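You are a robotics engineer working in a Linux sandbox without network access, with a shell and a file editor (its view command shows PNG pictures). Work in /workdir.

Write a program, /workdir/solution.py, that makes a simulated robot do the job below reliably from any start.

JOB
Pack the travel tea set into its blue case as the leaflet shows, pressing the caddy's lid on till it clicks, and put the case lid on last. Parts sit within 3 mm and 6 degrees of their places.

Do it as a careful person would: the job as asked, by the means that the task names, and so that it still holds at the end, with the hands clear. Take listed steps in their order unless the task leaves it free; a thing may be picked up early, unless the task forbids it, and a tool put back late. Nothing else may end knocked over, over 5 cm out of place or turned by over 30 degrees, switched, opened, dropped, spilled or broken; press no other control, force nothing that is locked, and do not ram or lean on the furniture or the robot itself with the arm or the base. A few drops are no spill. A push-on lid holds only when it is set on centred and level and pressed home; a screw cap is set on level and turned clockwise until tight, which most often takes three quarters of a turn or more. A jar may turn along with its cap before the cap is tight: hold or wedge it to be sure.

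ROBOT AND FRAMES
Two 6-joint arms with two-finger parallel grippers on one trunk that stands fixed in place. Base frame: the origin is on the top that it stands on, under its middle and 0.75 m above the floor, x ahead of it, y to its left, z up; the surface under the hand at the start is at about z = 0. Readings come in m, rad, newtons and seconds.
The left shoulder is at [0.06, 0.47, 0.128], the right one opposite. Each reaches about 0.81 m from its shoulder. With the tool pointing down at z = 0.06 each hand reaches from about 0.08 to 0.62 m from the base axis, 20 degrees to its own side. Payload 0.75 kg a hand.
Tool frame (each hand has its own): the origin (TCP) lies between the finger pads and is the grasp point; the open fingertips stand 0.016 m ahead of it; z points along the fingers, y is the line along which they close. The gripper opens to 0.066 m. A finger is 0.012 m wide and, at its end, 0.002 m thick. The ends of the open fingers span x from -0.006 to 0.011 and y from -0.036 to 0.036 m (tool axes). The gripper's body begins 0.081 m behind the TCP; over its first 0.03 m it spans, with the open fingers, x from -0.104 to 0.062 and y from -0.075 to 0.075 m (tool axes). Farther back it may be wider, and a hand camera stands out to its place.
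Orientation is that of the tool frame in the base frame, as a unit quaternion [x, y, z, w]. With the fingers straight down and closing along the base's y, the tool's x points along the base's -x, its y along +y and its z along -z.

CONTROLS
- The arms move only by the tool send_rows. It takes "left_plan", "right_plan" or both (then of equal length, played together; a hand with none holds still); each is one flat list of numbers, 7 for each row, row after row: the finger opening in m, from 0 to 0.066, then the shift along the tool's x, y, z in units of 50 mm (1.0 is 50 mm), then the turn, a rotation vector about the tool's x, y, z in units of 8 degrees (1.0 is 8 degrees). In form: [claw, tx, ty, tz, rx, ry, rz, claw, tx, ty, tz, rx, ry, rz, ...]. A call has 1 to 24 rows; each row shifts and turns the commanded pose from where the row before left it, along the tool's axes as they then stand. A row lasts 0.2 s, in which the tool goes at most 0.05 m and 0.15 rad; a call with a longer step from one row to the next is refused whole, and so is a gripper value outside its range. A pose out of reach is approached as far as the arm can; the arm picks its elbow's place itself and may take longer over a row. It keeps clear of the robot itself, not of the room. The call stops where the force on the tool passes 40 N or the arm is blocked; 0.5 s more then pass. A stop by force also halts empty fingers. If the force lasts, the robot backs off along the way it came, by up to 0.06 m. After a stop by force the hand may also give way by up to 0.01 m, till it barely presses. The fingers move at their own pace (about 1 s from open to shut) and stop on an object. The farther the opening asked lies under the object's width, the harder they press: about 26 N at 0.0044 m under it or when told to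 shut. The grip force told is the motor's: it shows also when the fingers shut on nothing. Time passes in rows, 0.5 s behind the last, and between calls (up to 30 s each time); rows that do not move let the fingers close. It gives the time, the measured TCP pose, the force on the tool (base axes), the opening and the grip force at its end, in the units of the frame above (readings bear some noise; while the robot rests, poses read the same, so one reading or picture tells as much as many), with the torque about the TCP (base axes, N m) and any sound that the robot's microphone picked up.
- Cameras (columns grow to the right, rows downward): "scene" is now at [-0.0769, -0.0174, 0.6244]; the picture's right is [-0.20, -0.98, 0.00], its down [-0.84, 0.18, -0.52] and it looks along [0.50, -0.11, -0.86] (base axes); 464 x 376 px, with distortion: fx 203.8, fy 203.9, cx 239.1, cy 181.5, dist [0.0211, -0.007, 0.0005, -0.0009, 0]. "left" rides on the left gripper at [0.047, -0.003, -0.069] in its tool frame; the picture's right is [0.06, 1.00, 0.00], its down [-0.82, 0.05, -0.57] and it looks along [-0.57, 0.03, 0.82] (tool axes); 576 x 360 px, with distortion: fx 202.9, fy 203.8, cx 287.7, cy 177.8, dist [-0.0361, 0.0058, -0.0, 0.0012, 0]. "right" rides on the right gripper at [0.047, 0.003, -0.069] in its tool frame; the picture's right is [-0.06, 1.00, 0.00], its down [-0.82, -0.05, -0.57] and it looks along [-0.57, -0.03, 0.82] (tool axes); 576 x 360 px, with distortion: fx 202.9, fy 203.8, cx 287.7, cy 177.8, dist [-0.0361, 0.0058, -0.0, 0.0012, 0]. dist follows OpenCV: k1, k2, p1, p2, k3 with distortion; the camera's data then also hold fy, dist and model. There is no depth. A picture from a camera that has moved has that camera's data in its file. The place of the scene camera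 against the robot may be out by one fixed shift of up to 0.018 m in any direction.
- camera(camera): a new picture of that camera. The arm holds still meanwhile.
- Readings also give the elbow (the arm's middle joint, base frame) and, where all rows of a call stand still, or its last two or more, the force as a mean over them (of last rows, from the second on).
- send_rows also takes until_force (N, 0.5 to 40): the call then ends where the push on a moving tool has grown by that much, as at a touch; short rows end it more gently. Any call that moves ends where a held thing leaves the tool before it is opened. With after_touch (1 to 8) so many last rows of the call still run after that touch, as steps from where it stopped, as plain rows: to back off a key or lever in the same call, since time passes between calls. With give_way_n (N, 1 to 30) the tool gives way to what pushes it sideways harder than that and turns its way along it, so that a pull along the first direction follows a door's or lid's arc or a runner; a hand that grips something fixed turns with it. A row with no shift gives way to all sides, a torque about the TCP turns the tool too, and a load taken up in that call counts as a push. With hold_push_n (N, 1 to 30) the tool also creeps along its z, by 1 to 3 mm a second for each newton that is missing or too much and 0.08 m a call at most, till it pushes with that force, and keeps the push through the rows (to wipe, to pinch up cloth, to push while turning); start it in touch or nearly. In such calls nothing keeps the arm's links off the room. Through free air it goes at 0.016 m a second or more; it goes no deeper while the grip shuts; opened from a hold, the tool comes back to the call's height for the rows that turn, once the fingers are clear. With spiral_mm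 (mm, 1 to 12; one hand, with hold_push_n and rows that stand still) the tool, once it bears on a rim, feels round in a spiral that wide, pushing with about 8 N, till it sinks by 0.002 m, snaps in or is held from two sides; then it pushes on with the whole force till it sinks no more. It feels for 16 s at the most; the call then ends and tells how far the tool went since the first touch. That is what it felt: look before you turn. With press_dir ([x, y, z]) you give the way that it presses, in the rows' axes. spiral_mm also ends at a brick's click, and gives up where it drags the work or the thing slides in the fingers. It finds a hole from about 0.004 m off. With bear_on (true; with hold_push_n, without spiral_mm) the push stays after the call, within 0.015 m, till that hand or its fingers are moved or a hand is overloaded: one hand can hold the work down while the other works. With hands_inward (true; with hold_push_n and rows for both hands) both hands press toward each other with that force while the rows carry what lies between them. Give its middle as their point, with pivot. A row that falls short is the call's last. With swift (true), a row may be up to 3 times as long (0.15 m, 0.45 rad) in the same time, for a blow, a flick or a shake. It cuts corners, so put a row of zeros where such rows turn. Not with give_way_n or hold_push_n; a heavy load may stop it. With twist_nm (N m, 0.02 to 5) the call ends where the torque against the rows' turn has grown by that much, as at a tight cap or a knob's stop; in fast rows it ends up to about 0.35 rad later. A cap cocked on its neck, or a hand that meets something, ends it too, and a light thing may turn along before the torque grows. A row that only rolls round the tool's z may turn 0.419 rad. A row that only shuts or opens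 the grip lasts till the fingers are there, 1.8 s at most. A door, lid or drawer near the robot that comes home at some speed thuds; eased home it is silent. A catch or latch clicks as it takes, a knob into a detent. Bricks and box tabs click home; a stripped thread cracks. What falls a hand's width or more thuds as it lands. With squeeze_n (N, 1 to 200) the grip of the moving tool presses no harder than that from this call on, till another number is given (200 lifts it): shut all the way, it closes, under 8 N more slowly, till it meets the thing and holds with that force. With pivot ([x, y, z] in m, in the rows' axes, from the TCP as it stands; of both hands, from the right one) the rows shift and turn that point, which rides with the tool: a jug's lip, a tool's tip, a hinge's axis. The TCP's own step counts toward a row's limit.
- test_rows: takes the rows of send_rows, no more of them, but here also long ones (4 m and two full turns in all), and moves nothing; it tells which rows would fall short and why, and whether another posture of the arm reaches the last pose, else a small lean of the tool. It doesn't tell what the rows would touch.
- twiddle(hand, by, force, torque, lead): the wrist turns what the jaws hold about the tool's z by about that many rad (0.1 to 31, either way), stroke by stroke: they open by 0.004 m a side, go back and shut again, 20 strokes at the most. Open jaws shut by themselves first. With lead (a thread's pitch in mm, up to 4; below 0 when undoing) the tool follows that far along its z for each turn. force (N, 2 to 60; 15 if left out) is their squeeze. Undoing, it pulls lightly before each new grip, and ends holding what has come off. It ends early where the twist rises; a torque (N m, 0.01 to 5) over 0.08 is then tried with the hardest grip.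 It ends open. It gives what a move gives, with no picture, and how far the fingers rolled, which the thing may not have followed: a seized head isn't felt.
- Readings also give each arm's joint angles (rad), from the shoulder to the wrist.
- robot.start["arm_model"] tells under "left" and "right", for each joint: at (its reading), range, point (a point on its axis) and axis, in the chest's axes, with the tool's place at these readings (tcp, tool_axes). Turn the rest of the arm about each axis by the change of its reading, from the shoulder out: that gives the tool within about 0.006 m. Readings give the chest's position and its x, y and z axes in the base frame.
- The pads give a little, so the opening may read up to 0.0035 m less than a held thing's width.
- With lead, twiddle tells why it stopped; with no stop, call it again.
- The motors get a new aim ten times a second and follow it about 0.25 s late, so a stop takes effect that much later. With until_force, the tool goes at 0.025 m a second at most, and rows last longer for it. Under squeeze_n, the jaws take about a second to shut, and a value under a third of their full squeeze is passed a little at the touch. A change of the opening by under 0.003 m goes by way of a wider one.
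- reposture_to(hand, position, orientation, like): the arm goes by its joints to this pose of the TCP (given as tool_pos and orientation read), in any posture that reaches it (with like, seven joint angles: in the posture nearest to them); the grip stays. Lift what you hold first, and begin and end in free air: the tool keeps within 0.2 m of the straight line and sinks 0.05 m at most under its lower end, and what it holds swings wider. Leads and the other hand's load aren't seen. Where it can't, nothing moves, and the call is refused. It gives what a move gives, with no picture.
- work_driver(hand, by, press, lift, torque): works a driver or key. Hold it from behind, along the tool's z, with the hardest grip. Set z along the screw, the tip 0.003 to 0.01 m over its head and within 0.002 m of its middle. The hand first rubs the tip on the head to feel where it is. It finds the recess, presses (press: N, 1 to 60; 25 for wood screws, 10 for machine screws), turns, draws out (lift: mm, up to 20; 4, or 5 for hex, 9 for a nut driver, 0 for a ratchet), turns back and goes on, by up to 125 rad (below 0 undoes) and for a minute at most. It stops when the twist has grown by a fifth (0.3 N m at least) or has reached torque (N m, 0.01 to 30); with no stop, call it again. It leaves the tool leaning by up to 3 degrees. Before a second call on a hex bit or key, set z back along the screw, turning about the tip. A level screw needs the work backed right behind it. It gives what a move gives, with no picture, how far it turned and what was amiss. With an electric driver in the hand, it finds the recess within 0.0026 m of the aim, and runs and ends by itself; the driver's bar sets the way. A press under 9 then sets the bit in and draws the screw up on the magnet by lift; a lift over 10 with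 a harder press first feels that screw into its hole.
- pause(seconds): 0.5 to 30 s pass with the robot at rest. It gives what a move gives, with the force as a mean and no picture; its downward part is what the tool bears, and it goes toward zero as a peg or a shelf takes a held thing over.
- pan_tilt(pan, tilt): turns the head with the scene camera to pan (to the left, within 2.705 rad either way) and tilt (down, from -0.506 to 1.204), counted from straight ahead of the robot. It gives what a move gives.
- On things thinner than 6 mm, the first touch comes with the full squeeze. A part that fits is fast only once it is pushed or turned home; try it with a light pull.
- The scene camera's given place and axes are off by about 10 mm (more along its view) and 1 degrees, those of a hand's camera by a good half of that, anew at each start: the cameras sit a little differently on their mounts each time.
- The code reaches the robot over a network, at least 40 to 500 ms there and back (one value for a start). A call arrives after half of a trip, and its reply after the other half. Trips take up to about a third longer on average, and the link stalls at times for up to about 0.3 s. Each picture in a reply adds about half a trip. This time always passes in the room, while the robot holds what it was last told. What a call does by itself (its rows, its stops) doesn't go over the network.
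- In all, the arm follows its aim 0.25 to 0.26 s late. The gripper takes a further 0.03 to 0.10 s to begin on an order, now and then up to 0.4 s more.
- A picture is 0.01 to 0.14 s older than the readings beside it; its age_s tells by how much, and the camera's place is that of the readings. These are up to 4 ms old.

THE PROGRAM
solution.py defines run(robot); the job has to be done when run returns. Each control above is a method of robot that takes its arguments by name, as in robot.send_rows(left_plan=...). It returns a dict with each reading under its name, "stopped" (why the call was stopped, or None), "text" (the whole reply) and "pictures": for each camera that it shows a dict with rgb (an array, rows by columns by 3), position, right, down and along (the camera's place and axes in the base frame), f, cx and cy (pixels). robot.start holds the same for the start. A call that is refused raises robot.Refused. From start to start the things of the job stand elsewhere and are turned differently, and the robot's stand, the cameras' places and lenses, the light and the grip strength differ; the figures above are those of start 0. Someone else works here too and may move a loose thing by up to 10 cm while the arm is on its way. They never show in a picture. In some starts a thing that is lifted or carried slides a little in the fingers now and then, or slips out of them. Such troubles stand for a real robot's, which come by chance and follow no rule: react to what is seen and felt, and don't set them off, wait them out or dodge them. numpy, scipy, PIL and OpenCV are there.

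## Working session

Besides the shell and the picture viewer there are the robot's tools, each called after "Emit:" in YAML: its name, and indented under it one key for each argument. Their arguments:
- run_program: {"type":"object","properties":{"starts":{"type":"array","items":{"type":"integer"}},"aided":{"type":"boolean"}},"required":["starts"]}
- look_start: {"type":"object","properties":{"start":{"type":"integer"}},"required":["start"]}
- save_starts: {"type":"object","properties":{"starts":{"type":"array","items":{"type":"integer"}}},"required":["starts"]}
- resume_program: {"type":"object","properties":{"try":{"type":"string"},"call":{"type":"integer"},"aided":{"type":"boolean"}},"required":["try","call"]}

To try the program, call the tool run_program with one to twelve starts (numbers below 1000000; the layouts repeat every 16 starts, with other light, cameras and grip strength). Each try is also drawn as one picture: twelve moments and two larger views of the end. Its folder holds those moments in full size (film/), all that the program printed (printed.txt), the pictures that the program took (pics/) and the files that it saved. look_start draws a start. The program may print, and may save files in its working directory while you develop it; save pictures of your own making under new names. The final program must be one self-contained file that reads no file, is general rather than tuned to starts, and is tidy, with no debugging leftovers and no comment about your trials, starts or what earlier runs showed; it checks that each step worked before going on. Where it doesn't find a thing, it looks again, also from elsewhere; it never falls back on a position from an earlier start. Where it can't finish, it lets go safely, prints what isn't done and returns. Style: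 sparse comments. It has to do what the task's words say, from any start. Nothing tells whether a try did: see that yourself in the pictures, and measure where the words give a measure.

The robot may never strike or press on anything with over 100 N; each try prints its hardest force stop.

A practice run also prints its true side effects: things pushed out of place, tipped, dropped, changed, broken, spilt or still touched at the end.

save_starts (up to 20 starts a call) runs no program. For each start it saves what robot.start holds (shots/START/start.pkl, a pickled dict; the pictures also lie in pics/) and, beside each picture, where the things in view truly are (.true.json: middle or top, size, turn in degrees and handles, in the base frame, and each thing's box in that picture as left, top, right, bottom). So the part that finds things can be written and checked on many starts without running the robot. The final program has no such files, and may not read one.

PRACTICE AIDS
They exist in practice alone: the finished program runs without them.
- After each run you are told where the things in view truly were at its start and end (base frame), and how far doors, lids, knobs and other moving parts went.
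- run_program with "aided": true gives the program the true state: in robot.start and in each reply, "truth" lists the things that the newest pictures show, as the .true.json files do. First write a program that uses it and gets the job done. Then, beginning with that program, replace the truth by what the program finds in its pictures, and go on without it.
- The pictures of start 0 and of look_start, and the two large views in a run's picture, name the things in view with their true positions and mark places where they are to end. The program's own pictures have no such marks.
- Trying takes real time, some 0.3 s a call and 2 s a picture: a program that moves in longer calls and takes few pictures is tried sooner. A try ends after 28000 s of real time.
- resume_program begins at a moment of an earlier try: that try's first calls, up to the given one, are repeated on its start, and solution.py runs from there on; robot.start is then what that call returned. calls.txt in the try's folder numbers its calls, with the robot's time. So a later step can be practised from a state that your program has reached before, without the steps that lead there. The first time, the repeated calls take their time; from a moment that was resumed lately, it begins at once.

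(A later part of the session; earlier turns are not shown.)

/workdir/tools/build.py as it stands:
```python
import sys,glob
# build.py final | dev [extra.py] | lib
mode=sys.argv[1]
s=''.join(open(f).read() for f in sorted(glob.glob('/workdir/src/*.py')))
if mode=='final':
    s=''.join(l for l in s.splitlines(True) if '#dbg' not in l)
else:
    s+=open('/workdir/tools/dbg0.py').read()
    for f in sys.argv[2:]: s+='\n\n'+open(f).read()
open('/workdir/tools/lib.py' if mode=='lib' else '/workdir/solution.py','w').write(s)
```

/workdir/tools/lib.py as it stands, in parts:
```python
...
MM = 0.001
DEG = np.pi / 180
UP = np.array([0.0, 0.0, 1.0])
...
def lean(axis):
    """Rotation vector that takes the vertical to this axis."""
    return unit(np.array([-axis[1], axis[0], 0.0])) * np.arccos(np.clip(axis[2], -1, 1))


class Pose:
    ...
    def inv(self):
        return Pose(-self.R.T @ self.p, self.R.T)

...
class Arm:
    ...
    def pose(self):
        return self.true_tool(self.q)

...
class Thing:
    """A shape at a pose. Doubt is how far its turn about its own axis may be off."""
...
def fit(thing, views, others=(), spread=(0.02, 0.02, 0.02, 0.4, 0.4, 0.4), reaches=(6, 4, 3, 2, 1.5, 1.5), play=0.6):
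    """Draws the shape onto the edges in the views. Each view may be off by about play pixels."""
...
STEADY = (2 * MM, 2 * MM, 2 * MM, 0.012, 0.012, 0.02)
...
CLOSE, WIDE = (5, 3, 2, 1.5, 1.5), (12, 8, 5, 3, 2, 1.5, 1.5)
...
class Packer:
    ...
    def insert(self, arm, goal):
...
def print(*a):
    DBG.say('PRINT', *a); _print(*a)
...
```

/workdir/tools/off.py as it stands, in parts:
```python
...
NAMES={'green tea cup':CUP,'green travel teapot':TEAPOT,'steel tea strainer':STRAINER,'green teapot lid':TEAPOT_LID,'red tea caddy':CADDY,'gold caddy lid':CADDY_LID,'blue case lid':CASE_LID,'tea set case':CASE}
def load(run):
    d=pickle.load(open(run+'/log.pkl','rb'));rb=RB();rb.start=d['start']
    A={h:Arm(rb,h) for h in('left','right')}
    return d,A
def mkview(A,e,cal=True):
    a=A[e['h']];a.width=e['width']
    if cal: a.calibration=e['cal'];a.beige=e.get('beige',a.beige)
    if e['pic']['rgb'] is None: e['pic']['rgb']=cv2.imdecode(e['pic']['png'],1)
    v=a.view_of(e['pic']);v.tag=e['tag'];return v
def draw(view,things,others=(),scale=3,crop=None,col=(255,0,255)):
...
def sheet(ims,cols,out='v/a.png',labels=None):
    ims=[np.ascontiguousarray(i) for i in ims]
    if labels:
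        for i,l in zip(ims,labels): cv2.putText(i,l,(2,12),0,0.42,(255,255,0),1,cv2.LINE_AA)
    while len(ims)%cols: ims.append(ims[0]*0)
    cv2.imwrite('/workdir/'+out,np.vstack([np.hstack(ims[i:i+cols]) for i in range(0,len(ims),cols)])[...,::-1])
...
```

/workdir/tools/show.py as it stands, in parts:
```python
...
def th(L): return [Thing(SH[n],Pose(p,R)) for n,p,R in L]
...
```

```bash
cd /workdir && grep -n "PLAN case lid" runs/019_start40/debug.txt; awk '/PLAN case lid/{f=1} f' runs/019_start40/debug.txt | cut -c1-220 | head -90
```

```text
375: 753 PLAN case lid at [ 300.4 -270.9    8.6] tilt 0 right cost 2.9 pitch -18 yaw -68->90 direct
 753 PLAN case lid at [ 300.4 -270.9    8.6] tilt 0 right cost 2.9 pitch -18 yaw -68->90 direct
 760   #105 case case s=0.43 n=430 [ 0.6 -0.2  0.2] [ 0.1  0.2 -0.2]
 765   #106 look case lid s=0.75 n=77 [ 0.3  0.7 -0.4] [-0.1 -0.1 -0.1]
 767   #107 look case lid s=0.80 n=152 [ 0.3 -0.4  0.3] [ 0.2  0.0 -0.0]
 769    free [-0.5 -1.0 -2.3] [-5.1 -4.7 -1.5]
 773   grasp error [ 0.3 -0.4 -2.3] width 8.40 32.80
 774   #108 hand case lid s=0.67 n=26 [-0.1 -0.0 -0.1] [ 0.1 -0.1  0.0] [ 2.2 -0.2 -2.3]
 774   low None
 782   #109 hand case lid s=0.62 n=25 [-0.1  0.0  0.1] [ 0.2  0.1 -0.4] [ 2.4 -0.3 -2.4]
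 782   #110 watch case lid s=0.61 n=75 [ 1.2 -0.4  0.7] [0.0 0.1 0.0]
 782   #110 case case s=0.39 n=380 [ 0.1  0.1 -0.2] [0.1 0.0 0.0]
 787    free [-0.2 -1.1 63.3] [11.2 15.1  4.3]
 788    down 55.43 [-1.5 -2.8 59.0] [-4.3 -6.8 -7.7]
 790    down 47.51 [-1.8  0.8 51.5] [ 9.2 13.1  3.0]
 791    down 39.59 [-1.7  0.3 41.2] [10.8 15.3  2.2]
 793    down 31.67 [-1.1  0.3 32.3] [ 9.9 14.9  3.0]
 794    down 23.75 [ 0.1 -0.5 24.0] [11.5 14.7  2.2]
 795    down 15.84 [ 1.1  0.3 18.3] [ 8.3 11.3  0.8]
 797    down 7.92 [ 0.5  1.5 11.6] [ 8.1 12.4  1.5]
 798    down 0.00 [0.6 0.9 2.6] [ 8.0 12.4  0.9]
 799   #111 hand case lid s=0.60 n=24 [-0.1  0.0 -0.1] [-0.1 -0.0  0.1] [ 2.3 -0.2 -2.2]
 799   #112 watch case lid s=0.37 n=72 [ 1.7 -0.1 -0.2] [ 0.2 -0.3  0.1]
 799   #112 case case s=0.65 n=133 [-0.0  0.4  0.3] [0.1 0.1 0.0]
 804   hover error [-0.1 -0.2  1.9  0.2 -0.2  0.5]
 804   #113 hand case lid s=0.57 n=23 [ 0.2 -0.0  0.3] [ 0.6 -0.0 -0.5] [ 2.8 -0.4 -2.7]
 804   #114 watch case lid s=0.38 n=77 [-5.7  2.5 -0.0] [-0.4  0.0 -0.0]
 804   #114 case case s=0.78 n=134 [-0.1  0.4  0.4] [0.2 0.0 0.0]
 808   hover error [ 0.3 -0.0 -1.3 -0.2 -0.0 -0.0]
 809    free [-0.3  0.1 17.0] [ 7.8 12.4  0.3]
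 810    down 13.62 [ 0.0 -0.1 12.9] [-1.3 -1.5  2.6]
 811    down 9.70 [ 1.1  0.7 12.1] [3.1 0.9 6.5]
 812    down 6.47 [ 1.5  1.1 12.0] [ 4.6  2.1 10.8]
 813   left 8.97
 815   #115 hand case lid s=0.63 n=25 [-0.7 -0.0 -0.1] [-0.7  0.5  0.3] [ 2.2 -0.2 -2.4]
 815   #116 watch case lid s=0.44 n=87 [ 1.8 -0.9 -0.2] [-0.1 -0.3  0.2]
 815   #116 case case s=0.61 n=128 [-0.0  0.3  0.3] [0.1 0.1 0.1]
 818   hover error [ 0.1 -0.5  0.7  0.1 -0.1 -0.1]
 818   #117 hand case lid s=0.58 n=23 [ 0.1 -0.0  0.1] [ 0.2 -0.0 -0.1] [ 2.3 -0.3 -2.5]
 818   #118 watch case lid s=0.39 n=77 [-3.9  1.6 -0.1] [-0.5 -0.1  0.1]
 818   #118 case case s=0.78 n=134 [-0.2  0.4  0.5] [0.1 0.1 0.0]
 822   hover error [-1.1  2.1  0.5  0.5 -0.0  0.3]
 824    free [-0.4 -0.2 18.7] [-0.1  0.5  0.9]
 825    down 15.55 [-0.5 -0.1 14.2] [0.6 1.0 2.3]
 826    down 10.68 [-0.2  0.2 12.6] [0.0 1.7 1.7]
 827    down 7.12 [ 0.3  0.9 11.7] [1.0 2.5 3.8]
 828   left 8.74
 845   spiral [5.5 0.7 1.2] [1.6 1.3 8.9]
 850   level 0.30 0.52
 850   #119 set case lid s=0.53 n=110 [-2.3 -3.7  1.8] [-2.8  4.4 -0.3]
 850   #119 case case s=0.73 n=108 [-1.6 -0.1  0.0] [-0.1 -0.0 -0.0]
 850   seated [ 9.5 -1.5  3.8] 3.82 0.00
 850 PRINT the case lid does not sit right
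 852 checkpoint 540 case lid
 857   #120 case case s=0.00 n=0 [0.0 0.0 0.0] [0.0 0.0 0.0]
 857 PRINT the case is not where it was
 857 checkpoint 543 case lid
 875 PRINT the case is not to be found
 875 checkpoint 552 case lid
 899 PRINT the case is not to be found
 899 checkpoint 562 case lid
 923 PRINT the case is not to be found
 923 checkpoint 572 case lid
 947 PRINT the case is not to be found
 947 checkpoint 582 case lid
 970 PRINT the case is not to be found
 970 checkpoint 592 case lid
 994 PRINT the case is not to be found
1000 PRINT Not packed: case lid
1000 PRINT real 1929 s, cpu 132 s, 145 pictures, 458 calls, t=1000
```

```bash
cd /workdir && cat tools/show.py tools/off.py; for r in runs/01[689]_start*; do echo $r $(awk '/PLAN case lid/{f=1} f' $r/debug.txt | grep -E " left | seated |spiral" | awk '{$1="";printf "%s;",$0}' | cut -c1-260); done
```

```text
# show.py run n1 n2 ... [crop]: overlays of logged fits
import sys;sys.path.insert(0,'/workdir/tools')
from off import *
SH={s.name:s for s in [CUP,TEAPOT,STRAINER,TEAPOT_LID,CADDY,CADDY_LID,CASE,CASE_LID,BOARD,LEAFLET]}
def th(L): return [Thing(SH[n],Pose(p,R)) for n,p,R in L]
if __name__=='__main__':
    r=glob.glob('/workdir/runs/*'+sys.argv[1])[-1];d,A=load(r);ims=[];lab=[]
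    full='full' in sys.argv
    for n in [int(a) for a in sys.argv[2:] if a.isdigit()]:
        v=mkview(A,d['log'][n]);F=[f for f in d['fits'] if f['n']==n]
        v.rgb=np.clip(v.rgb*(115/np.percentile(v.rgb[:200],70)),0,255).astype(np.uint8)
        T=[t for f in F for t in th(f['after'])]
        im=draw(v,T,scale=2)
        ims.append(cv2.resize(im,(576,360),interpolation=cv2.INTER_AREA) if full else im[:520,296:856]);lab.append('#%d '%n+' '.join('%s %.2f'%(f['what'],f['score']) for f in F))
    sheet(ims,min(3,len(ims)),labels=lab)
# offline helpers
import sys,pickle,glob,os,time,subprocess
sys.path.insert(0,'/workdir/tools')
subprocess.run(['python3','/workdir/tools/build.py','lib'])
from lib import *
import builtins;print=builtins.print
import lib
DBG.on=False
class RB: pass
NAMES={'green tea cup':CUP,'green travel teapot':TEAPOT,'steel tea strainer':STRAINER,'green teapot lid':TEAPOT_LID,'red tea caddy':CADDY,'gold caddy lid':CADDY_LID,'blue case lid':CASE_LID,'tea set case':CASE}
def load(run):
    d=pickle.load(open(run+'/log.pkl','rb'));rb=RB();rb.start=d['start']
    A={h:Arm(rb,h) for h in('left','right')}
    return d,A
def mkview(A,e,cal=True):
    a=A[e['h']];a.width=e['width']
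    if cal: a.calibration=e['cal'];a.beige=e.get('beige',a.beige)
    if e['pic']['rgb'] is None: e['pic']['rgb']=cv2.imdecode(e['pic']['png'],1)
    v=a.view_of(e['pic']);v.tag=e['tag'];return v
def draw(view,things,others=(),scale=3,crop=None,col=(255,0,255)):
    im=cv2.resize(view.rgb,None,fx=scale,fy=scale,interpolation=cv2.INTER_CUBIC)
    allp=[]
    for t in things:
        P,uv,n=outline(t,view,[o for o in list(things)+list(others) if o is not t]);allp.append(uv)
        for u in uv: cv2.circle(im,tuple(np.round(((u+.5)*scale-.5)*4).astype(int)),3,col,-1,cv2.LINE_AA,2)
    if crop:
        uv=np.vstack(allp)
        if len(uv)==0: return np.zeros((crop,crop,3),np.uint8)
        c=(uv.min(0)+uv.max(0))/2*scale;s=int(np.ptp(uv,axis=0).max()*scale*1.3)+20
        im=cv2.resize(cv2.getRectSubPix(im,(s,s),tuple(map(float,c))),(crop,crop),interpolation=cv2.INTER_AREA)
    return im
def sheet(ims,cols,out='v/a.png',labels=None):
    ims=[np.ascontiguousarray(i) for i in ims]
    if labels:
        for i,l in zip(ims,labels): cv2.putText(i,l,(2,12),0,0.42,(255,255,0),1,cv2.LINE_AA)
    while len(ims)%cols: ims.append(ims[0]*0)
    cv2.imwrite('/workdir/'+out,np.vstack([np.hstack(ims[i:i+cols]) for i in range(0,len(ims),cols)])[...,::-1])
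SURV=[r for r in sorted(glob.glob('/workdir/runs/00[89]_*')) if os.path.exists(r+'/log.pkl')]
def survey(r):
    d,A=load(r);cal,p,yaw=pickle.load(open('/workdir/tools/survcal.pkl','rb'))[os.path.abspath(r)]
    for h in A: A[h].calibration,A[h].beige=cal[h]
    V=[mkview(A,e,False) for e in d['log']];case=upright(*p,yaw)
    tr=[t for t in d['start']['truth'] if t['name']=='tea set case'][0]['centre'];W=case@upright(tr[0],tr[1],0.037).inv()
    return d,A,V,Thing(CASE,case),W
def truths(T,W,upright_only=False):
    out=[]
    for t in T:
        s=NAMES.get(t['name'])
        if s is None or s is CASE or (upright_only and t['tilt']>1): continue
        yaw=t['yaw']*DEG+(np.pi/2 if s is CASE_LID else 0);p=np.array(t['centre'],float)
        if s is TEAPOT: p=p-0.0065*rot_z(yaw)[:,0]
        p[2]=t['foot_top_z'][0] if t['tilt']<2 else p[2]-s.height/2
        o=Thing(s,W@upright(*p,yaw));o.tilt=t['tilt'];out.append(o)
    return out
def state(run,n=None):
    run=glob.glob('/workdir/runs/*'+run)[-1]
    d,A=load(run);rb=RB();rb.start=d['start'];pk=Packer(rb);DBG.restore(pk,d['states'][n or max(d['states'])]);return d,pk
runs/016_start13 left -1.06; seated [-0.7 0.3 -1.0] 0.26 0.00;
runs/016_start14 left -1.09; seated [-0.8 0.4 -1.2] 0.11 0.00;
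runs/016_start15
runs/016_start18 left -0.83; seated [ 0.0 0.5 -0.8] 0.34 0.00;
runs/016_start20 left -1.55; seated [ 1.2 0.1 -0.7] 0.26 0.00;
runs/016_start21 left -0.58; seated [ 0.4 0.1 -1.3] 0.33 0.00;
runs/016_start26 left -0.91; seated [-0.5 0.2 -1.1] 0.20 0.00;
runs/016_start32 left -0.50; seated [-0.8 0.4 -1.1] 0.38 0.00;
runs/018_start15
runs/018_start19
runs/018_start22
runs/018_start23
runs/018_start24 left 7.90; left 6.65; spiral [ 2.2 1.6 -4.7] [-0.3 -0.1 9.0]; seated [-0.4 -0.1 -1.5] 0.24 0.00;
runs/018_start25
runs/018_start27
runs/018_start28 left -0.51; seated [-1.2 0.8 -0.7] 0.38 0.00;
runs/019_start29 left -1.19; seated [-0.3 0.5 -0.8] 0.32 0.00;
runs/019_start30 left 0.46; seated [ 0.7 0.4 -1.3] 0.32 0.00;
runs/019_start31 left -0.53; seated [ 0.1 0.2 -1.1] 0.13 0.00;
runs/019_start33 left -1.56; seated [-0.2 -0.2 -1.2] 0.27 0.00;
runs/019_start35
runs/019_start37
runs/019_start38 left -1.08; seated [-0.8 0.4 -0.8] 0.26 0.00;
runs/019_start40 left 8.97; left 8.74; spiral [5.5 0.7 1.2] [1.6 1.3 8.9]; seated [ 9.5 -1.5 3.8] 3.82 0.00;
```

```bash
cd /workdir && cat > /tmp/w.py <<'E'
import sys;sys.path.insert(0,'/workdir/tools')
from show import *
r=glob.glob('/workdir/runs/*'+sys.argv[1])[-1];d,A=load(r);ims=[];lab=[]
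for n in map(int,sys.argv[2:]):
    v=mkview(A,d['log'][n]);F=[f for f in d['fits'] if f['n']==n]
    v.rgb=np.clip(v.rgb*(115/np.percentile(v.rgb[:200],70)),0,255).astype(np.uint8)
    T=[t for f in F for t in th(f['after'])]
    for tt in (T,[]):
        im=draw(v,tt,scale=3)
        ims.append(im[:800,400:1300]);lab.append('#%d '%n+' '.join('%s %.2f'%(f['what'],f['score']) for f in F))
sheet(ims,2,labels=lab)
E
python3 /tmp/w.py 019_start40 112 114
```

```text
(no output)
```

View /workdir/v/a.png

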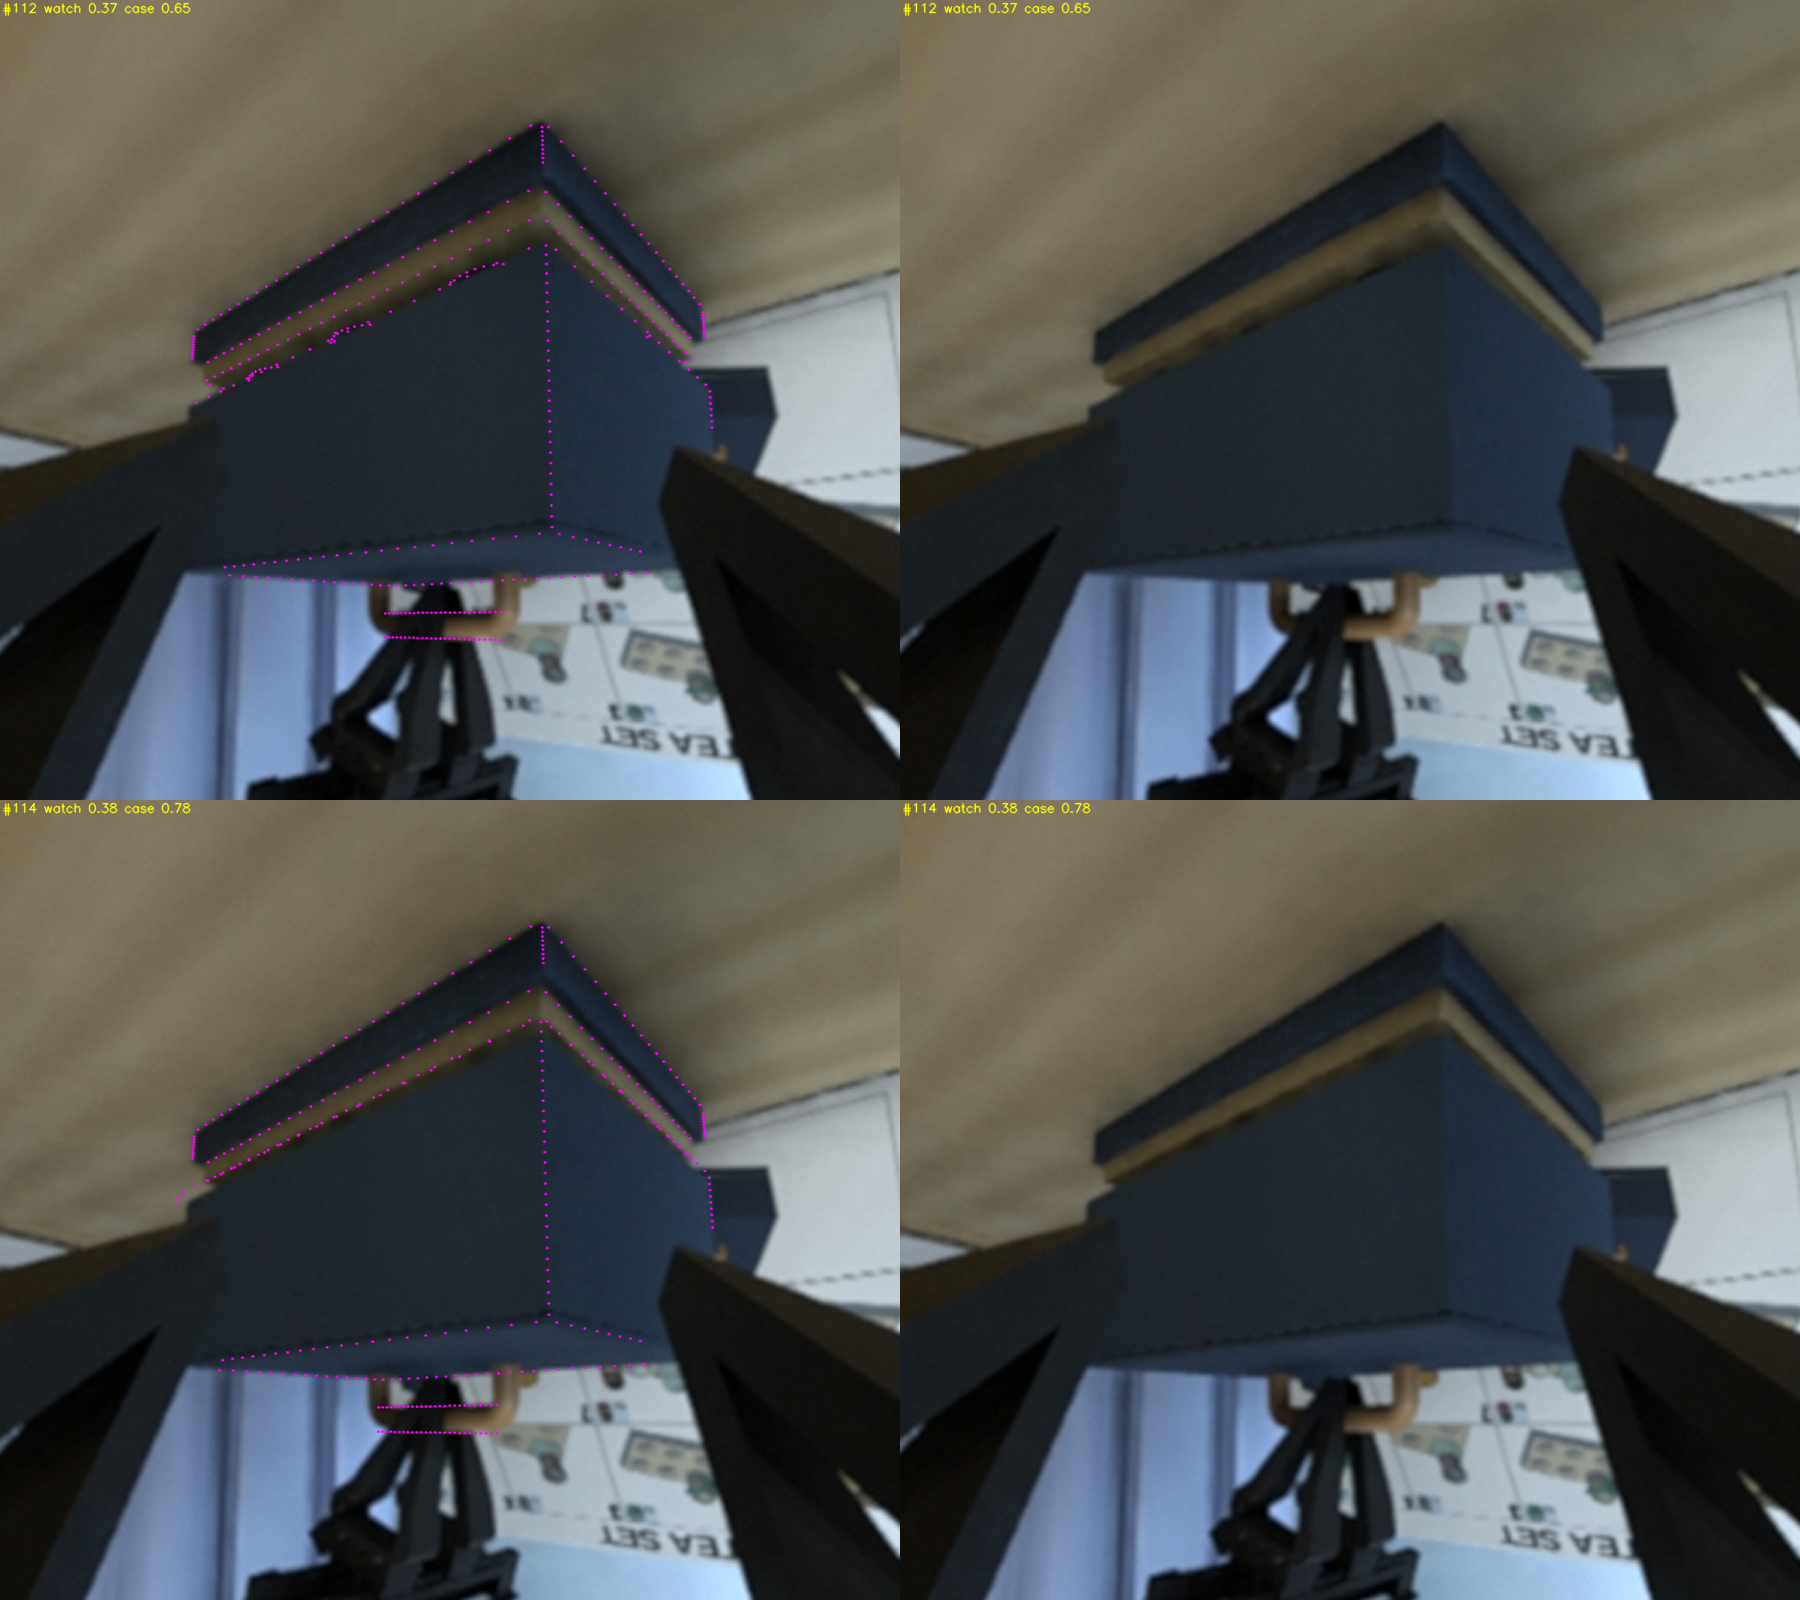

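```bash
cd /workdir && cat > tools/twatch.py <<'E'
# watcher fits against the truth (lid minus case), as logged
import sys;sys.path.insert(0,'/workdir/tools')
from show import *
def rel_truth(e):
    T={t['name']:t for t in e['truth'] or []}
    return T.get('blue case lid'),T.get('tea set case')
if __name__=='__main__':
  for r in sorted(glob.glob('/workdir/runs/01[689]_start*')):
    d=pickle.load(open(r+'/log.pkl','rb'));out=[]
    case_t=None
    for n,e in enumerate(d['log']):
        l,c=rel_truth(e);case_t=c or case_t
        F={f['what']:f for f in d['fits'] if f['n']==n}
        if 'watch' in F and 'case' in F and l:
            cp=Pose(*F['case']['after'][0][1:]);s=''
            for k in('before','after'):
                lp=Pose(*F['watch'][k][0][1:]);m=cp.inv()(lp(UP*.0595))
                t=np.array(l['centre'])-[*case_t['centre'][:2],.037]
                s+=' (%4.1f %4.1f %4.1f)'%tuple((m-t)*1000)
            out.append('#%d h%.0f s%.2f%s'%(n,cp.inv()(lp.p)[2]*1000,F['watch']['score'],s))
    if out: print(r[-11:],' | '.join(out))
E
python3 tools/twatch.py
```

```text
016_start13 #78 h86 s0.59 (-0.1  0.9 -1.9) ( 1.1  0.2 -0.6) | #80 h10 s0.58 (-0.4  2.2 -1.9) ( 0.9 -0.3 -1.0) | #82 h9 s0.50 (-0.8  3.3 -1.9) ( 0.1 -0.2 -1.0)
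016_start14 #75 h81 s0.65 ( 0.3  1.0 -0.1) ( 1.1 -0.9  0.4) | #77 h11 s0.57 ( 1.0  0.2 -2.1) ( 1.8 -1.1 -1.6) | #79 h8 s0.51 ( 0.4  1.3 -2.0) ( 1.0 -0.5 -1.4)
016_start18 #75 h84 s0.59 (-1.7  0.8 -2.8) ( 0.1 -0.8  0.0) | #77 h12 s0.54 (-1.1  0.3 -3.0) ( 1.1 -1.0 -1.0) | #79 h7 s0.45 (-1.5  2.0 -2.7) (-1.2  0.4 -1.0)
016_start20 #78 h84 s0.68 ( 1.5  1.2 -2.0) ( 1.3 -1.2 -0.3) | #80 h15 s0.51 (-0.0  0.4 -2.2) ( 1.0 -1.0 -0.5) | #82 h7 s0.51 ( 0.8  0.0 -3.0) (-2.5 -0.1 -1.5)
016_start21 #96 h77 s0.59 (-1.1  1.2 -2.0) ( 0.4 -0.3 -0.1) | #98 h11 s0.49 (-0.1 -0.2 -2.7) ( 1.0 -0.7 -1.8) | #100 h7 s0.50 ( 0.3  0.1 -2.7) ( 0.2 -0.0 -2.2)
016_start26 #76 h80 s0.65 (-0.4  1.2 -0.6) ( 0.6 -0.3 -0.5) | #78 h11 s0.50 ( 1.0  0.4 -0.2) ( 1.8 -1.2 -1.2) | #80 h8 s0.53 ( 0.5  0.4 -0.2) ( 1.5 -0.9 -1.2)
016_start32 #74 h83 s0.60 ( 0.8  1.8 -2.2) ( 2.4  0.4 -0.5) | #76 h12 s0.46 ( 0.6  0.8 -2.9) (-4.3  2.0 -2.0) | #78 h10 s0.54 (-0.2  2.0 -1.8) ( 1.6 -0.5 -0.8)
018_start24 #91 h85 s0.63 (-0.8  1.0 -1.6) ( 0.7 -0.9  0.1) | #93 h14 s0.53 (-0.3  1.6 -1.8) ( 1.3 -0.6 -0.6) | #95 h7 s0.47 (-0.3  1.5 -3.0) (-2.0  0.1 -1.7) | #97 h14 s0.55 (-0.1  1.4 -2.2) ( 2.1 -0.7 -1.1) | #99 h7 s0.47 ( 0.7  1.1 -2.8) (-1.3  0.1 -1.4)
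018_start28 #155 h85 s0.13 (-17.1  3.8 -4.3) (-16.8  5.7 -3.2) | #163 h85 s0.09 ( 9.7  2.9 -3.7) ( 7.1  4.7  3.2) | #200 h85 s0.33 (-9.3  1.7 -21.9) (-10.9  4.8 -19.7) | #202 h20 s0.21 (-4.7  0.7 -16.3) (-4.1  1.6 -11.3) | #204 h21 s0.59 (-1.4 -2.0 -4.7) ( 1.6 -0.9 -0.9)
019_start29 #125 h86 s0.62 (-0.0  0.3 -1.3) ( 1.4 -0.5 -0.3) | #127 h10 s0.45 ( 0.3 -0.2 -2.2) ( 0.7 -0.6 -1.8) | #129 h8 s0.47 ( 0.3  0.2 -1.9) ( 0.2  0.0 -1.5)
019_start30 #96 h86 s0.55 (-1.5  1.0 -1.0) (-0.1 -0.5  0.5) | #98 h11 s0.50 (-1.8  0.9 -2.5) (-0.1 -0.5 -2.0) | #100 h8 s0.47 (-1.4  1.0 -1.9) (-0.2 -0.0 -1.0)
019_start31 #99 h85 s0.67 (-0.7  0.4 -1.0) ( 0.6 -0.8 -0.2) | #101 h11 s0.59 ( 0.6 -0.2 -1.4) ( 1.9 -1.3 -1.2) | #103 h7 s0.54 ( 0.8  0.3 -1.5) (-0.7  0.7 -1.0)
019_start33 #97 h78 s0.56 ( 0.7 -0.4 -1.7) ( 1.7 -1.9 -0.4) | #99 h16 s0.47 ( 0.5  0.9 -1.8) ( 0.8 -1.0 -0.6) | #101 h7 s0.50 ( 1.4  1.8 -2.7) ( 0.8 -0.9 -2.1)
019_start38 #104 h78 s0.60 (-0.6  1.5 -1.5) ( 0.9  0.1 -0.3) | #106 h10 s0.55 ( 0.5  0.6 -1.5) ( 1.8 -1.2 -1.1) | #108 h8 s0.57 ( 0.4  0.8 -2.2) ( 1.8 -0.7 -1.7)
019_start40 #110 h86 s0.61 (-0.2 -0.3 -0.5) ( 1.0 -0.6  0.2) | #112 h13 s0.37 (-0.4 -0.8 -1.3) ( 1.3 -0.9 -1.4) | #114 h10 s0.38 ( 0.6 -0.7 -1.5) (-5.1  1.8 -1.5) | #116 h9 s0.44 (-0.5 -0.3 -0.9) ( 1.3 -1.2 -1.1) | #118 h8 s0.39 (-0.3 -1.0 -1.0) (-4.1  0.6 -1.1)
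```

```bash
cd /workdir && cat > /tmp/tw2.py <<'E'
import sys;sys.path.insert(0,'/workdir/tools')
from twatch import *
rows=[]
for r in sorted(glob.glob('/workdir/runs/01[689]_start*')):
    if '018_start28' in r: continue
    d,A=load(r);case_t=None
    for n,e in enumerate(d['log']):
        l,c=rel_truth(e);case_t=c or case_t
        F={f['what']:f for f in d['fits'] if f['n']==n}
        if 'watch' in F and 'case' in F and l:
            v=mkview(A,e);cp=Pose(*F['case']['after'][0][1:]);b=th(F['watch']['before'])[0];oth=th(F['watch']['others'])
            t=np.array(l['centre'])-[*case_t['centre'][:2],.037];s=''
            for sp,re_ in ((STEADY,CLOSE),(STEADY,(3,2,1.5,1.5)),(STEADY,(2,1.5,1.5,1.5)),((2*MM,2*MM,2*MM,.005,.005,.01),(3,2,1.5,1.5))):
                f=fit(b,[v],oth,sp,re_,play=.01);m=cp.inv()(f.pose(UP*.0595))
                s+=' | %.2f (%4.1f %4.1f %4.1f)'%(f.score,*(m-t)*1000)
            rows.append((cp.inv()(b.pose.p)[2]*1000,r[-11:]+' #%d'%n,s))
for h,n,s in sorted(rows): print('h%.0f'%h,n,s)
E
python3 /tmp/tw2.py
```

```text
h5 016_start20 #82  | 0.51 (-2.5 -0.1 -1.5) | 0.51 (-2.4 -0.1 -1.6) | 0.51 (-2.5 -0.1 -1.6) | 0.51 (-2.2 -0.0 -1.5)
h6 018_start24 #95  | 0.47 (-2.0  0.1 -1.7) | 0.47 (-2.0  0.1 -1.7) | 0.47 (-2.0  0.1 -1.6) | 0.47 (-1.9  0.2 -1.6)
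h6 018_start24 #99  | 0.47 (-1.3  0.1 -1.4) | 0.47 (-1.3  0.1 -1.4) | 0.47 (-1.3  0.1 -1.4) | 0.47 (-1.2  0.2 -1.3)
h6 016_start18 #79  | 0.44 (-1.3  0.4 -1.0) | 0.45 (-1.3  0.4 -1.0) | 0.40 (-1.2  0.6 -1.2) | 0.44 (-1.3  0.4 -1.0)
h6 019_start31 #103  | 0.54 (-0.7  0.7 -1.0) | 0.54 (-0.7  0.7 -1.0) | 0.54 (-0.7  0.7 -1.0) | 0.54 (-0.6  0.7 -1.0)
h7 016_start21 #100  | 0.49 ( 0.2  0.0 -2.2) | 0.50 ( 0.3  0.1 -2.2) | 0.50 ( 0.2  0.1 -2.2) | 0.50 ( 0.3  0.1 -2.2)
h7 019_start33 #101  | 0.50 ( 0.8 -0.9 -2.1) | 0.49 ( 0.8 -0.9 -2.1) | 0.49 ( 0.9 -0.9 -2.1) | 0.49 ( 0.8 -0.9 -2.1)
h7 019_start38 #108  | 0.57 ( 1.8 -0.7 -1.7) | 0.57 ( 1.8 -0.7 -1.7) | 0.58 ( 1.8 -0.7 -1.7) | 0.57 ( 1.8 -0.7 -1.8)
h8 016_start14 #79  | 0.51 ( 1.0 -0.5 -1.4) | 0.52 ( 1.1 -0.6 -1.5) | 0.52 ( 1.2 -0.7 -1.5) | 0.52 ( 1.1 -0.6 -1.5)
h8 019_start30 #100  | 0.47 (-0.2 -0.0 -1.0) | 0.48 (-0.2 -0.0 -1.0) | 0.47 (-0.2 -0.0 -1.0) | 0.47 (-0.2 -0.0 -1.0)
h8 019_start29 #129  | 0.47 ( 0.2  0.0 -1.5) | 0.47 ( 0.2 -0.0 -1.5) | 0.47 ( 0.2 -0.0 -1.5) | 0.46 ( 0.0  0.2 -1.5)
h8 016_start13 #82  | 0.50 (-0.1 -0.1 -1.0) | 0.48 (-0.4  0.1 -1.0) | 0.48 (-0.4  0.1 -1.0) | 0.50 (-0.1 -0.1 -1.0)
h9 019_start40 #118  | 0.39 (-4.1  0.6 -1.1) | 0.33 (-1.0 -0.2 -1.2) | 0.34 ( 0.6 -1.0 -1.3) | 0.34 (-2.0  0.0 -1.1)
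h9 016_start32 #78  | 0.54 ( 1.6 -0.5 -0.8) | 0.51 ( 1.8 -0.5 -0.9) | 0.48 ( 2.0 -0.5 -1.0) | 0.53 ( 1.5 -0.5 -0.8)
h9 019_start29 #127  | 0.45 ( 0.7 -0.6 -1.8) | 0.45 ( 0.7 -0.6 -1.8) | 0.46 ( 0.8 -0.7 -1.8) | 0.45 ( 0.9 -0.7 -1.8)
h9 016_start26 #80  | 0.53 ( 1.5 -0.9 -1.2) | 0.54 ( 1.6 -0.9 -1.2) | 0.54 ( 1.6 -0.9 -1.2) | 0.53 ( 1.5 -0.9 -1.2)
h10 016_start18 #77  | 0.40 (-6.2  2.4 -1.1) | 0.41 (-6.1  2.3 -1.2) | 0.42 (-6.0  2.2 -1.3) | 0.38 (-6.4  2.5 -1.1)
h10 016_start13 #80  | 0.58 ( 0.9 -0.3 -1.0) | 0.58 ( 0.9 -0.3 -1.1) | 0.58 ( 1.0 -0.3 -1.0) | 0.58 ( 0.9 -0.3 -1.1)
h10 019_start40 #116  | 0.44 ( 1.3 -1.2 -1.1) | 0.44 ( 1.4 -1.2 -1.1) | 0.44 ( 1.4 -1.2 -1.1) | 0.44 ( 1.3 -1.2 -1.1)
h10 016_start21 #98  | 0.49 ( 1.0 -0.7 -1.8) | 0.49 ( 1.2 -0.8 -1.8) | 0.49 ( 1.2 -0.8 -1.8) | 0.49 ( 1.0 -0.7 -1.8)
h10 019_start38 #106  | 0.55 ( 1.8 -1.2 -1.1) | 0.55 ( 1.8 -1.2 -1.1) | 0.55 ( 1.8 -1.2 -1.1) | 0.55 ( 1.8 -1.2 -1.1)
h10 019_start30 #98  | 0.50 (-0.1 -0.5 -2.0) | 0.49 (-0.1 -0.5 -2.0) | 0.49 (-0.0 -0.5 -2.0) | 0.49 (-0.0 -0.5 -2.0)
h10 019_start40 #114  | 0.38 (-5.1  1.8 -1.5) | 0.37 ( 1.3 -0.7 -1.8) | 0.37 ( 1.3 -0.6 -1.8) | 0.36 ( 1.3 -0.6 -1.8)
h10 016_start14 #77  | 0.57 ( 1.8 -1.1 -1.6) | 0.58 ( 1.9 -1.1 -1.7) | 0.58 ( 1.9 -1.1 -1.7) | 0.57 ( 1.8 -1.1 -1.7)
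h11 016_start32 #76  | 0.46 (-4.3  2.0 -2.0) | 0.57 ( 2.1 -0.8 -1.6) | 0.57 ( 2.1 -0.8 -1.6) | 0.56 ( 2.1 -0.7 -1.6)
h11 019_start31 #101  | 0.59 ( 1.9 -1.3 -1.2) | 0.59 ( 1.8 -1.3 -1.2) | 0.59 ( 1.8 -1.3 -1.2) | 0.59 ( 1.9 -1.3 -1.2)
h12 016_start26 #78  | 0.49 ( 1.9 -1.2 -1.2) | 0.49 ( 2.0 -1.3 -1.3) | 0.50 ( 1.9 -1.3 -1.2) | 0.50 ( 1.9 -1.1 -1.2)
h13 018_start24 #93  | 0.52 ( 1.3 -0.6 -0.6) | 0.53 ( 1.3 -0.6 -0.6) | 0.53 ( 1.2 -0.6 -0.6) | 0.53 ( 1.4 -0.6 -0.6)
h13 019_start40 #112  | 0.36 ( 1.3 -0.9 -1.4) | 0.36 ( 1.3 -0.9 -1.4) | 0.36 ( 1.4 -0.9 -1.4) | 0.36 ( 1.2 -0.9 -1.5)
h13 016_start20 #80  | 0.51 ( 1.0 -1.0 -0.5) | 0.51 ( 1.0 -0.9 -0.5) | 0.51 ( 1.1 -0.9 -0.5) | 0.51 ( 1.0 -0.9 -0.6)
h13 018_start24 #97  | 0.55 ( 2.1 -0.7 -1.1) | 0.54 ( 2.0 -0.6 -1.1) | 0.55 ( 2.1 -0.7 -1.1) | 0.54 ( 2.0 -0.7 -1.1)
h15 019_start33 #99  | 0.47 ( 0.7 -1.0 -0.6) | 0.47 ( 0.7 -1.0 -0.6) | 0.47 ( 0.8 -1.0 -0.5) | 0.47 ( 0.8 -1.0 -0.6)
h76 016_start21 #96  | 0.59 ( 0.4 -0.3 -0.1) | 0.59 ( 0.4 -0.3 -0.1) | 0.59 ( 0.4 -0.3 -0.1) | 0.58 ( 0.4 -0.2 -0.1)
h77 019_start33 #97  | 0.56 ( 1.7 -1.9 -0.4) | 0.55 ( 1.5 -1.9 -0.4) | 0.56 ( 1.8 -1.9 -0.4) | 0.55 ( 1.9 -1.8 -0.3)
h77 019_start38 #104  | 0.60 ( 0.9  0.1 -0.3) | 0.60 ( 0.9  0.1 -0.2) | 0.60 ( 0.9  0.1 -0.3) | 0.60 ( 0.9  0.0 -0.2)
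h80 016_start26 #76  | 0.65 ( 0.5 -0.3 -0.5) | 0.65 ( 0.6 -0.3 -0.5) | 0.66 ( 0.6 -0.2 -0.5) | 0.65 ( 0.6 -0.2 -0.5)
h80 016_start14 #75  | 0.65 ( 1.2 -0.9  0.4) | 0.65 ( 1.2 -0.9  0.4) | 0.65 ( 1.1 -0.9  0.4) | 0.65 ( 1.1 -0.8  0.4)
h81 016_start18 #75  | 0.59 ( 0.0 -0.8 -0.0) | 0.43 (-0.8 -0.9 -3.0) | 0.42 (-1.9  0.1 -3.4) | 0.44 (-0.5 -0.3 -2.9)
h81 016_start32 #74  | 0.60 ( 2.4  0.4 -0.5) | 0.60 ( 2.5  0.4 -0.5) | 0.61 ( 2.5  0.4 -0.5) | 0.60 ( 2.4  0.4 -0.5)
h83 016_start20 #78  | 0.68 ( 1.3 -1.2 -0.3) | 0.67 ( 1.3 -1.2 -0.3) | 0.67 ( 1.3 -1.2 -0.3) | 0.67 ( 1.3 -1.1 -0.2)
h83 018_start24 #91  | 0.63 ( 0.7 -0.9  0.1) | 0.62 ( 0.7 -0.9  0.1) | 0.62 ( 0.7 -0.9  0.1) | 0.62 ( 0.9 -0.8  0.2)
h85 019_start30 #96  | 0.55 (-0.1 -0.5  0.5) | 0.55 (-0.2 -0.4  0.5) | 0.55 (-0.1 -0.4  0.5) | 0.54 ( 0.0 -0.5  0.4)
h85 019_start31 #99  | 0.67 ( 0.6 -0.8 -0.2) | 0.68 ( 0.5 -0.8 -0.2) | 0.68 ( 0.5 -0.7 -0.2) | 0.66 ( 0.5 -0.8 -0.1)
h85 016_start13 #78  | 0.59 ( 1.1  0.2 -0.6) | 0.61 ( 1.1  0.2 -0.6) | 0.60 ( 1.0  0.2 -0.6) | 0.53 ( 1.0  0.2 -0.4)
h85 019_start40 #110  | 0.61 ( 1.0 -0.6  0.2) | 0.61 ( 1.0 -0.7  0.2) | 0.61 ( 1.0 -0.7  0.3) | 0.61 ( 1.0 -0.6  0.3)
h85 019_start29 #125  | 0.62 ( 1.4 -0.5 -0.3) | 0.62 ( 1.3 -0.5 -0.3) | 0.62 ( 1.4 -0.5 -0.3) | 0.62 ( 1.5 -0.5 -0.1)
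```

```bash
cd /workdir && cat > /tmp/tw3.py <<'E'
import sys;sys.path.insert(0,'/workdir/tools')
from twatch import *
items=[]
for r in sorted(glob.glob('/workdir/runs/01[689]_start*')):
    if '018_start28' in r: continue
    d,A=load(r);case_t=None
    for n,e in enumerate(d['log']):
        l,c=rel_truth(e);case_t=c or case_t
        F={f['what']:f for f in d['fits'] if f['n']==n}
        if 'watch' in F and 'case' in F and l:
            cp=Pose(*F['case']['after'][0][1:]);b=th(F['watch']['after'])[0];oth=th(F['watch']['others'])
            t=np.array(l['centre'])-[*case_t['centre'][:2],.037];h=cp.inv()(b.pose.p)[2]*1000
            m=cp.inv()(b.pose(UP*.0595))
            if h>10.5 and (m-t)[0]>-.001: items.append((mkview(A,e),cp,b,oth,t,h,l))
print(len(items),items[0][-1])
for hx,hy,top in [(74,108,86.8),(73.6,107.4,86.8),(73.6,107.4,86.3),(73.4,107.6,86.5),(73.3,107.3,86),(73.5,107.5,87.3),(73,107,86.8)]:
    class L(CaseLid): HALF=np.array([hx,hy])*MM;TOP=top*MM
    S=L();E=[]
    for v,cp,b,oth,t,h,l in items:
        f=fit(Thing(S,b.pose),[v],oth,STEADY,(2,1.5,1.5,1.5),play=.01);lo=cp.inv()@f.pose
        E.append([h,f.score,*(lo(UP*.0595)-t)*1000,*(lean(lo.axis)[:2]/DEG)])
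    E=np.array(E);print((hx,hy,top),*['  '+' '.join('%.2f'%x for x in E[k].mean(0)[1:])+' sd '+' '.join('%.2f'%x for x in E[k].std(0)[2:5]) for k in(E[:,0]<40,E[:,0]>40)])
E
python3 /tmp/tw3.py; grep -h "seated" runs/01[689]*/debug.txt | tail -0
```

```text
25 {'name': 'blue case lid', 'centre': [0.355, -0.043, 0.183], 'size': [0.216, 0.148, 0.119], 'yaw': 90.0, 'tilt': 0, 'foot_top_z': [0.122, 0.243], 'handles': [[0.355, -0.042, 0.234]]}
(74, 108, 86.8)   0.51 1.61 -1.03 -1.23 0.05 -0.15 sd 0.66 0.24 0.48   0.62 1.15 -0.72 -0.08 -1.03 0.09 sd 0.64 0.61 0.35
(73.6, 107.4, 86.8)   0.51 1.40 -0.44 -1.23 0.06 -0.19 sd 0.63 0.25 0.47   0.61 0.85 -0.23 -0.14 -1.01 0.14 sd 0.67 0.68 0.36
(73.6, 107.4, 86.3)   0.48 1.01 -0.18 -0.83 0.04 -0.12 sd 0.70 0.24 0.49   0.60 0.33 0.23 -0.08 -0.96 0.30 sd 0.72 0.63 0.33
(73.4, 107.6, 86.5)   0.49 1.02 -0.45 -1.00 0.06 -0.16 sd 0.65 0.23 0.48   0.60 0.40 -0.06 -0.14 -0.98 0.27 sd 0.67 0.66 0.34
(73.3, 107.3, 86)   0.46 0.40 0.18 -0.52 0.03 -0.11 sd 0.71 0.29 0.51   0.59 -0.21 0.62 -0.07 -0.93 0.43 sd 0.74 0.61 0.37
(73.5, 107.5, 87.3)   0.51 1.65 -0.71 -1.57 0.05 -0.27 sd 0.59 0.27 0.48   0.61 1.23 -0.83 -0.19 -1.06 -0.04 sd 0.69 0.71 0.37
(73, 107, 86.8)   0.50 0.94 0.02 -1.22 0.07 -0.23 sd 0.58 0.31 0.48   0.61 0.40 0.12 -0.22 -0.99 0.21 sd 0.73 0.73 0.36
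```

```bash
cd /workdir && grep -nE "DROP|PRINT|PLAN|discover" runs/019_start35/debug.txt | head -20; grep -nE "DROP|PRINT|PLAN|discover|audit" runs/019_start37/debug.txt | tail -32 | cut -c1-200; cat > /tmp/t35.py <<'E'
import sys;sys.path.insert(0,'/workdir/tools')
from show import *
d,A=load('/workdir/runs/019_start35')
for t in d['log'][-1]['truth']:
    if t['name'] in NAMES: print(t)
ims=[]
for n in (30,31,32):
    v=mkview(A,d['log'][n]);ims.append(cv2.resize(v.rgb,None,fx=1.5,fy=1.5))
d,A=load('/workdir/runs/019_start37')
for t in d['log'][-1]['truth']:
    if t['name']=='blue case lid': print(t)
ims.append(cv2.resize(cv2.imread('/workdir/runs/019_start37/film/'+sorted(os.listdir('/workdir/runs/019_start37/film'))[-1])[...,::-1],(864,540)))
sheet(ims,2)
E
python3 /tmp/t35.py
```

```text
4:  73   discover cup:0.57 cup:0.53 cup:0.51 cup:0.50 caddy:0.48 caddy lid:0.47 teapot:0.46 strainer:0.42 teapot lid:0.40
6:  73 PLAN teapot at [416.2 212.6   9.2] tilt 0 left cost 0.7 pitch 0 yaw -17->-90 direct
16: 123 DROP teapot 0.12 [415.2 213.8  43.0]
17: 127 PRINT the teapot was let fall
19: 146   discover
20: 182   discover teapot:0.45 [415.1 213.4   9.6]
21: 182 PLAN teapot at [415.1 214.1   9.6] tilt 0 left cost 0.9 pitch 0 yaw 29->-45 direct
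52: 224 PLAN strainer at [386.6 129.2   6.6] tilt 0 left cost 3.0 pitch -9 yaw 30->-60 direct
60: 243 DROP strainer 0.44 [381.0  99.2  60.4]
61: 247 PRINT the strainer was let fall
67: 265   discover strainer:0.31 [372.5  96.5  27.7]
68: 293   discover strainer:0.32 [373.0  96.7  25.8]
69: 293 PRINT neither hand can get the strainer to its place
71: 326   discover strainer:0.31 [373.0  96.5  24.2]
72: 350   discover strainer:0.33 [373.0  96.9  26.0]
73: 350 PRINT neither hand can get the strainer to its place
79: 379   discover strainer:0.32 [372.9  96.5  23.7]
80: 403   discover strainer:0.34 [373.2  96.8  26.0]
81: 403 PRINT neither hand can get the strainer to its place
83: 434   discover strainer:0.34 [373.2  95.8  21.9]
354: 632   audit cup 0.00 0.44 [-0.0  0.1 -0.0]
355: 632 PRINT the cup is no longer seen in its place
357: 646   discover
358: 677   discover
359: 701   discover
360: 701 PRINT the cup is not to be found
362: 724   discover
363: 754   discover
364: 778   discover
365: 778 PRINT the cup is not to be found
367: 802   discover
368: 832   discover
369: 856   discover
370: 856 PRINT the cup is not to be found
372: 877   discover
373: 905   discover
374: 928   discover
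375: 928 PRINT the cup is not to be found
377: 949   discover
378: 978   discover
379:1001   discover
380:1001 PRINT the cup is not to be found
382:1025   discover
383:1055   discover
384:1078   discover
385:1078 PRINT the cup is not to be found
387:1100   discover
388:1128   discover
389:1152   discover
390:1152 PRINT the cup is not to be found
391:1163 PRINT Not packed: cup, case lid
392:1163 PRINT real 2077 s, cpu 226 s, 207 pictures, 496 calls, t=1163
{'name': 'green tea cup', 'centre': [0.259, 0.193, 0.029], 'size': [0.045, 0.045, 0.04], 'yaw': 104.0, 'tilt': 0, 'foot_top_z': [0.009, 0.049]}
{'name': 'green tea cup', 'centre': [0.204, 0.101, 0.029], 'size': [0.045, 0.045, 0.04], 'yaw': -104.0, 'tilt': 0, 'foot_top_z': [0.009, 0.049]}
{'name': 'green tea cup', 'centre': [0.14, -0.031, 0.025], 'size': [0.045, 0.045, 0.04], 'yaw': -14.0, 'tilt': 19, 'foot_top_z': [-0.003, 0.053]}
{'name': 'green tea cup', 'centre': [0.345, 0.335, 0.02], 'size': [0.045, 0.045, 0.04], 'yaw': -63.0, 'tilt': 0, 'foot_top_z': [0.0, 0.04]}
{'name': 'green travel teapot', 'centre': [0.383, 0.018, 0.045], 'size': [0.07, 0.057, 0.056], 'yaw': -89.0, 'tilt': 0, 'foot_top_z': [0.017, 0.073]}
{'name': 'steel tea strainer', 'centre': [0.352, 0.091, 0.036], 'size': [0.051, 0.051, 0.047], 'yaw': -97.0, 'tilt': 66, 'foot_top_z': [-0.006, 0.078]}
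{'name': 'green teapot lid', 'centre': [0.137, 0.213, 0.018], 'size': [0.052, 0.052, 0.027], 'yaw': -52.0, 'tilt': 15, 'foot_top_z': [-0.004, 0.041]}
{'name': 'red tea caddy', 'centre': [0.309, 0.127, 0.04], 'size': [0.045, 0.045, 0.062], 'yaw': -5.0, 'tilt': 0, 'foot_top_z': [0.009, 0.071]}
{'name': 'blue case lid', 'centre': [0.212, -0.301, 0.069], 'size': [0.216, 0.148, 0.119], 'yaw': -16.0, 'tilt': 0, 'foot_top_z': [0.009, 0.128], 'handles': [[0.212, -0.301, 0.12]]}
{'name': 'gold caddy lid', 'centre': [0.22, 0.031, 0.017], 'size': [0.046, 0.046, 0.015], 'yaw': -70.0, 'tilt': 0, 'foot_top_z': [0.009, 0.024]}
{'name': 'tea set case', 'centre': [0.351, -0.04, 0.023], 'size': [0.216, 0.148, 0.028], 'yaw': -90.0, 'tilt': 0, 'foot_top_z': [0.009, 0.037]}
{'name': 'blue case lid', 'centre': [0.255, -0.13, 0.085], 'size': [0.216, 0.148, 0.119], 'yaw': 22.0, 'tilt': 8, 'foot_top_z': [0.009, 0.162], 'handles': [[0.252, -0.136, 0.136]]}
```

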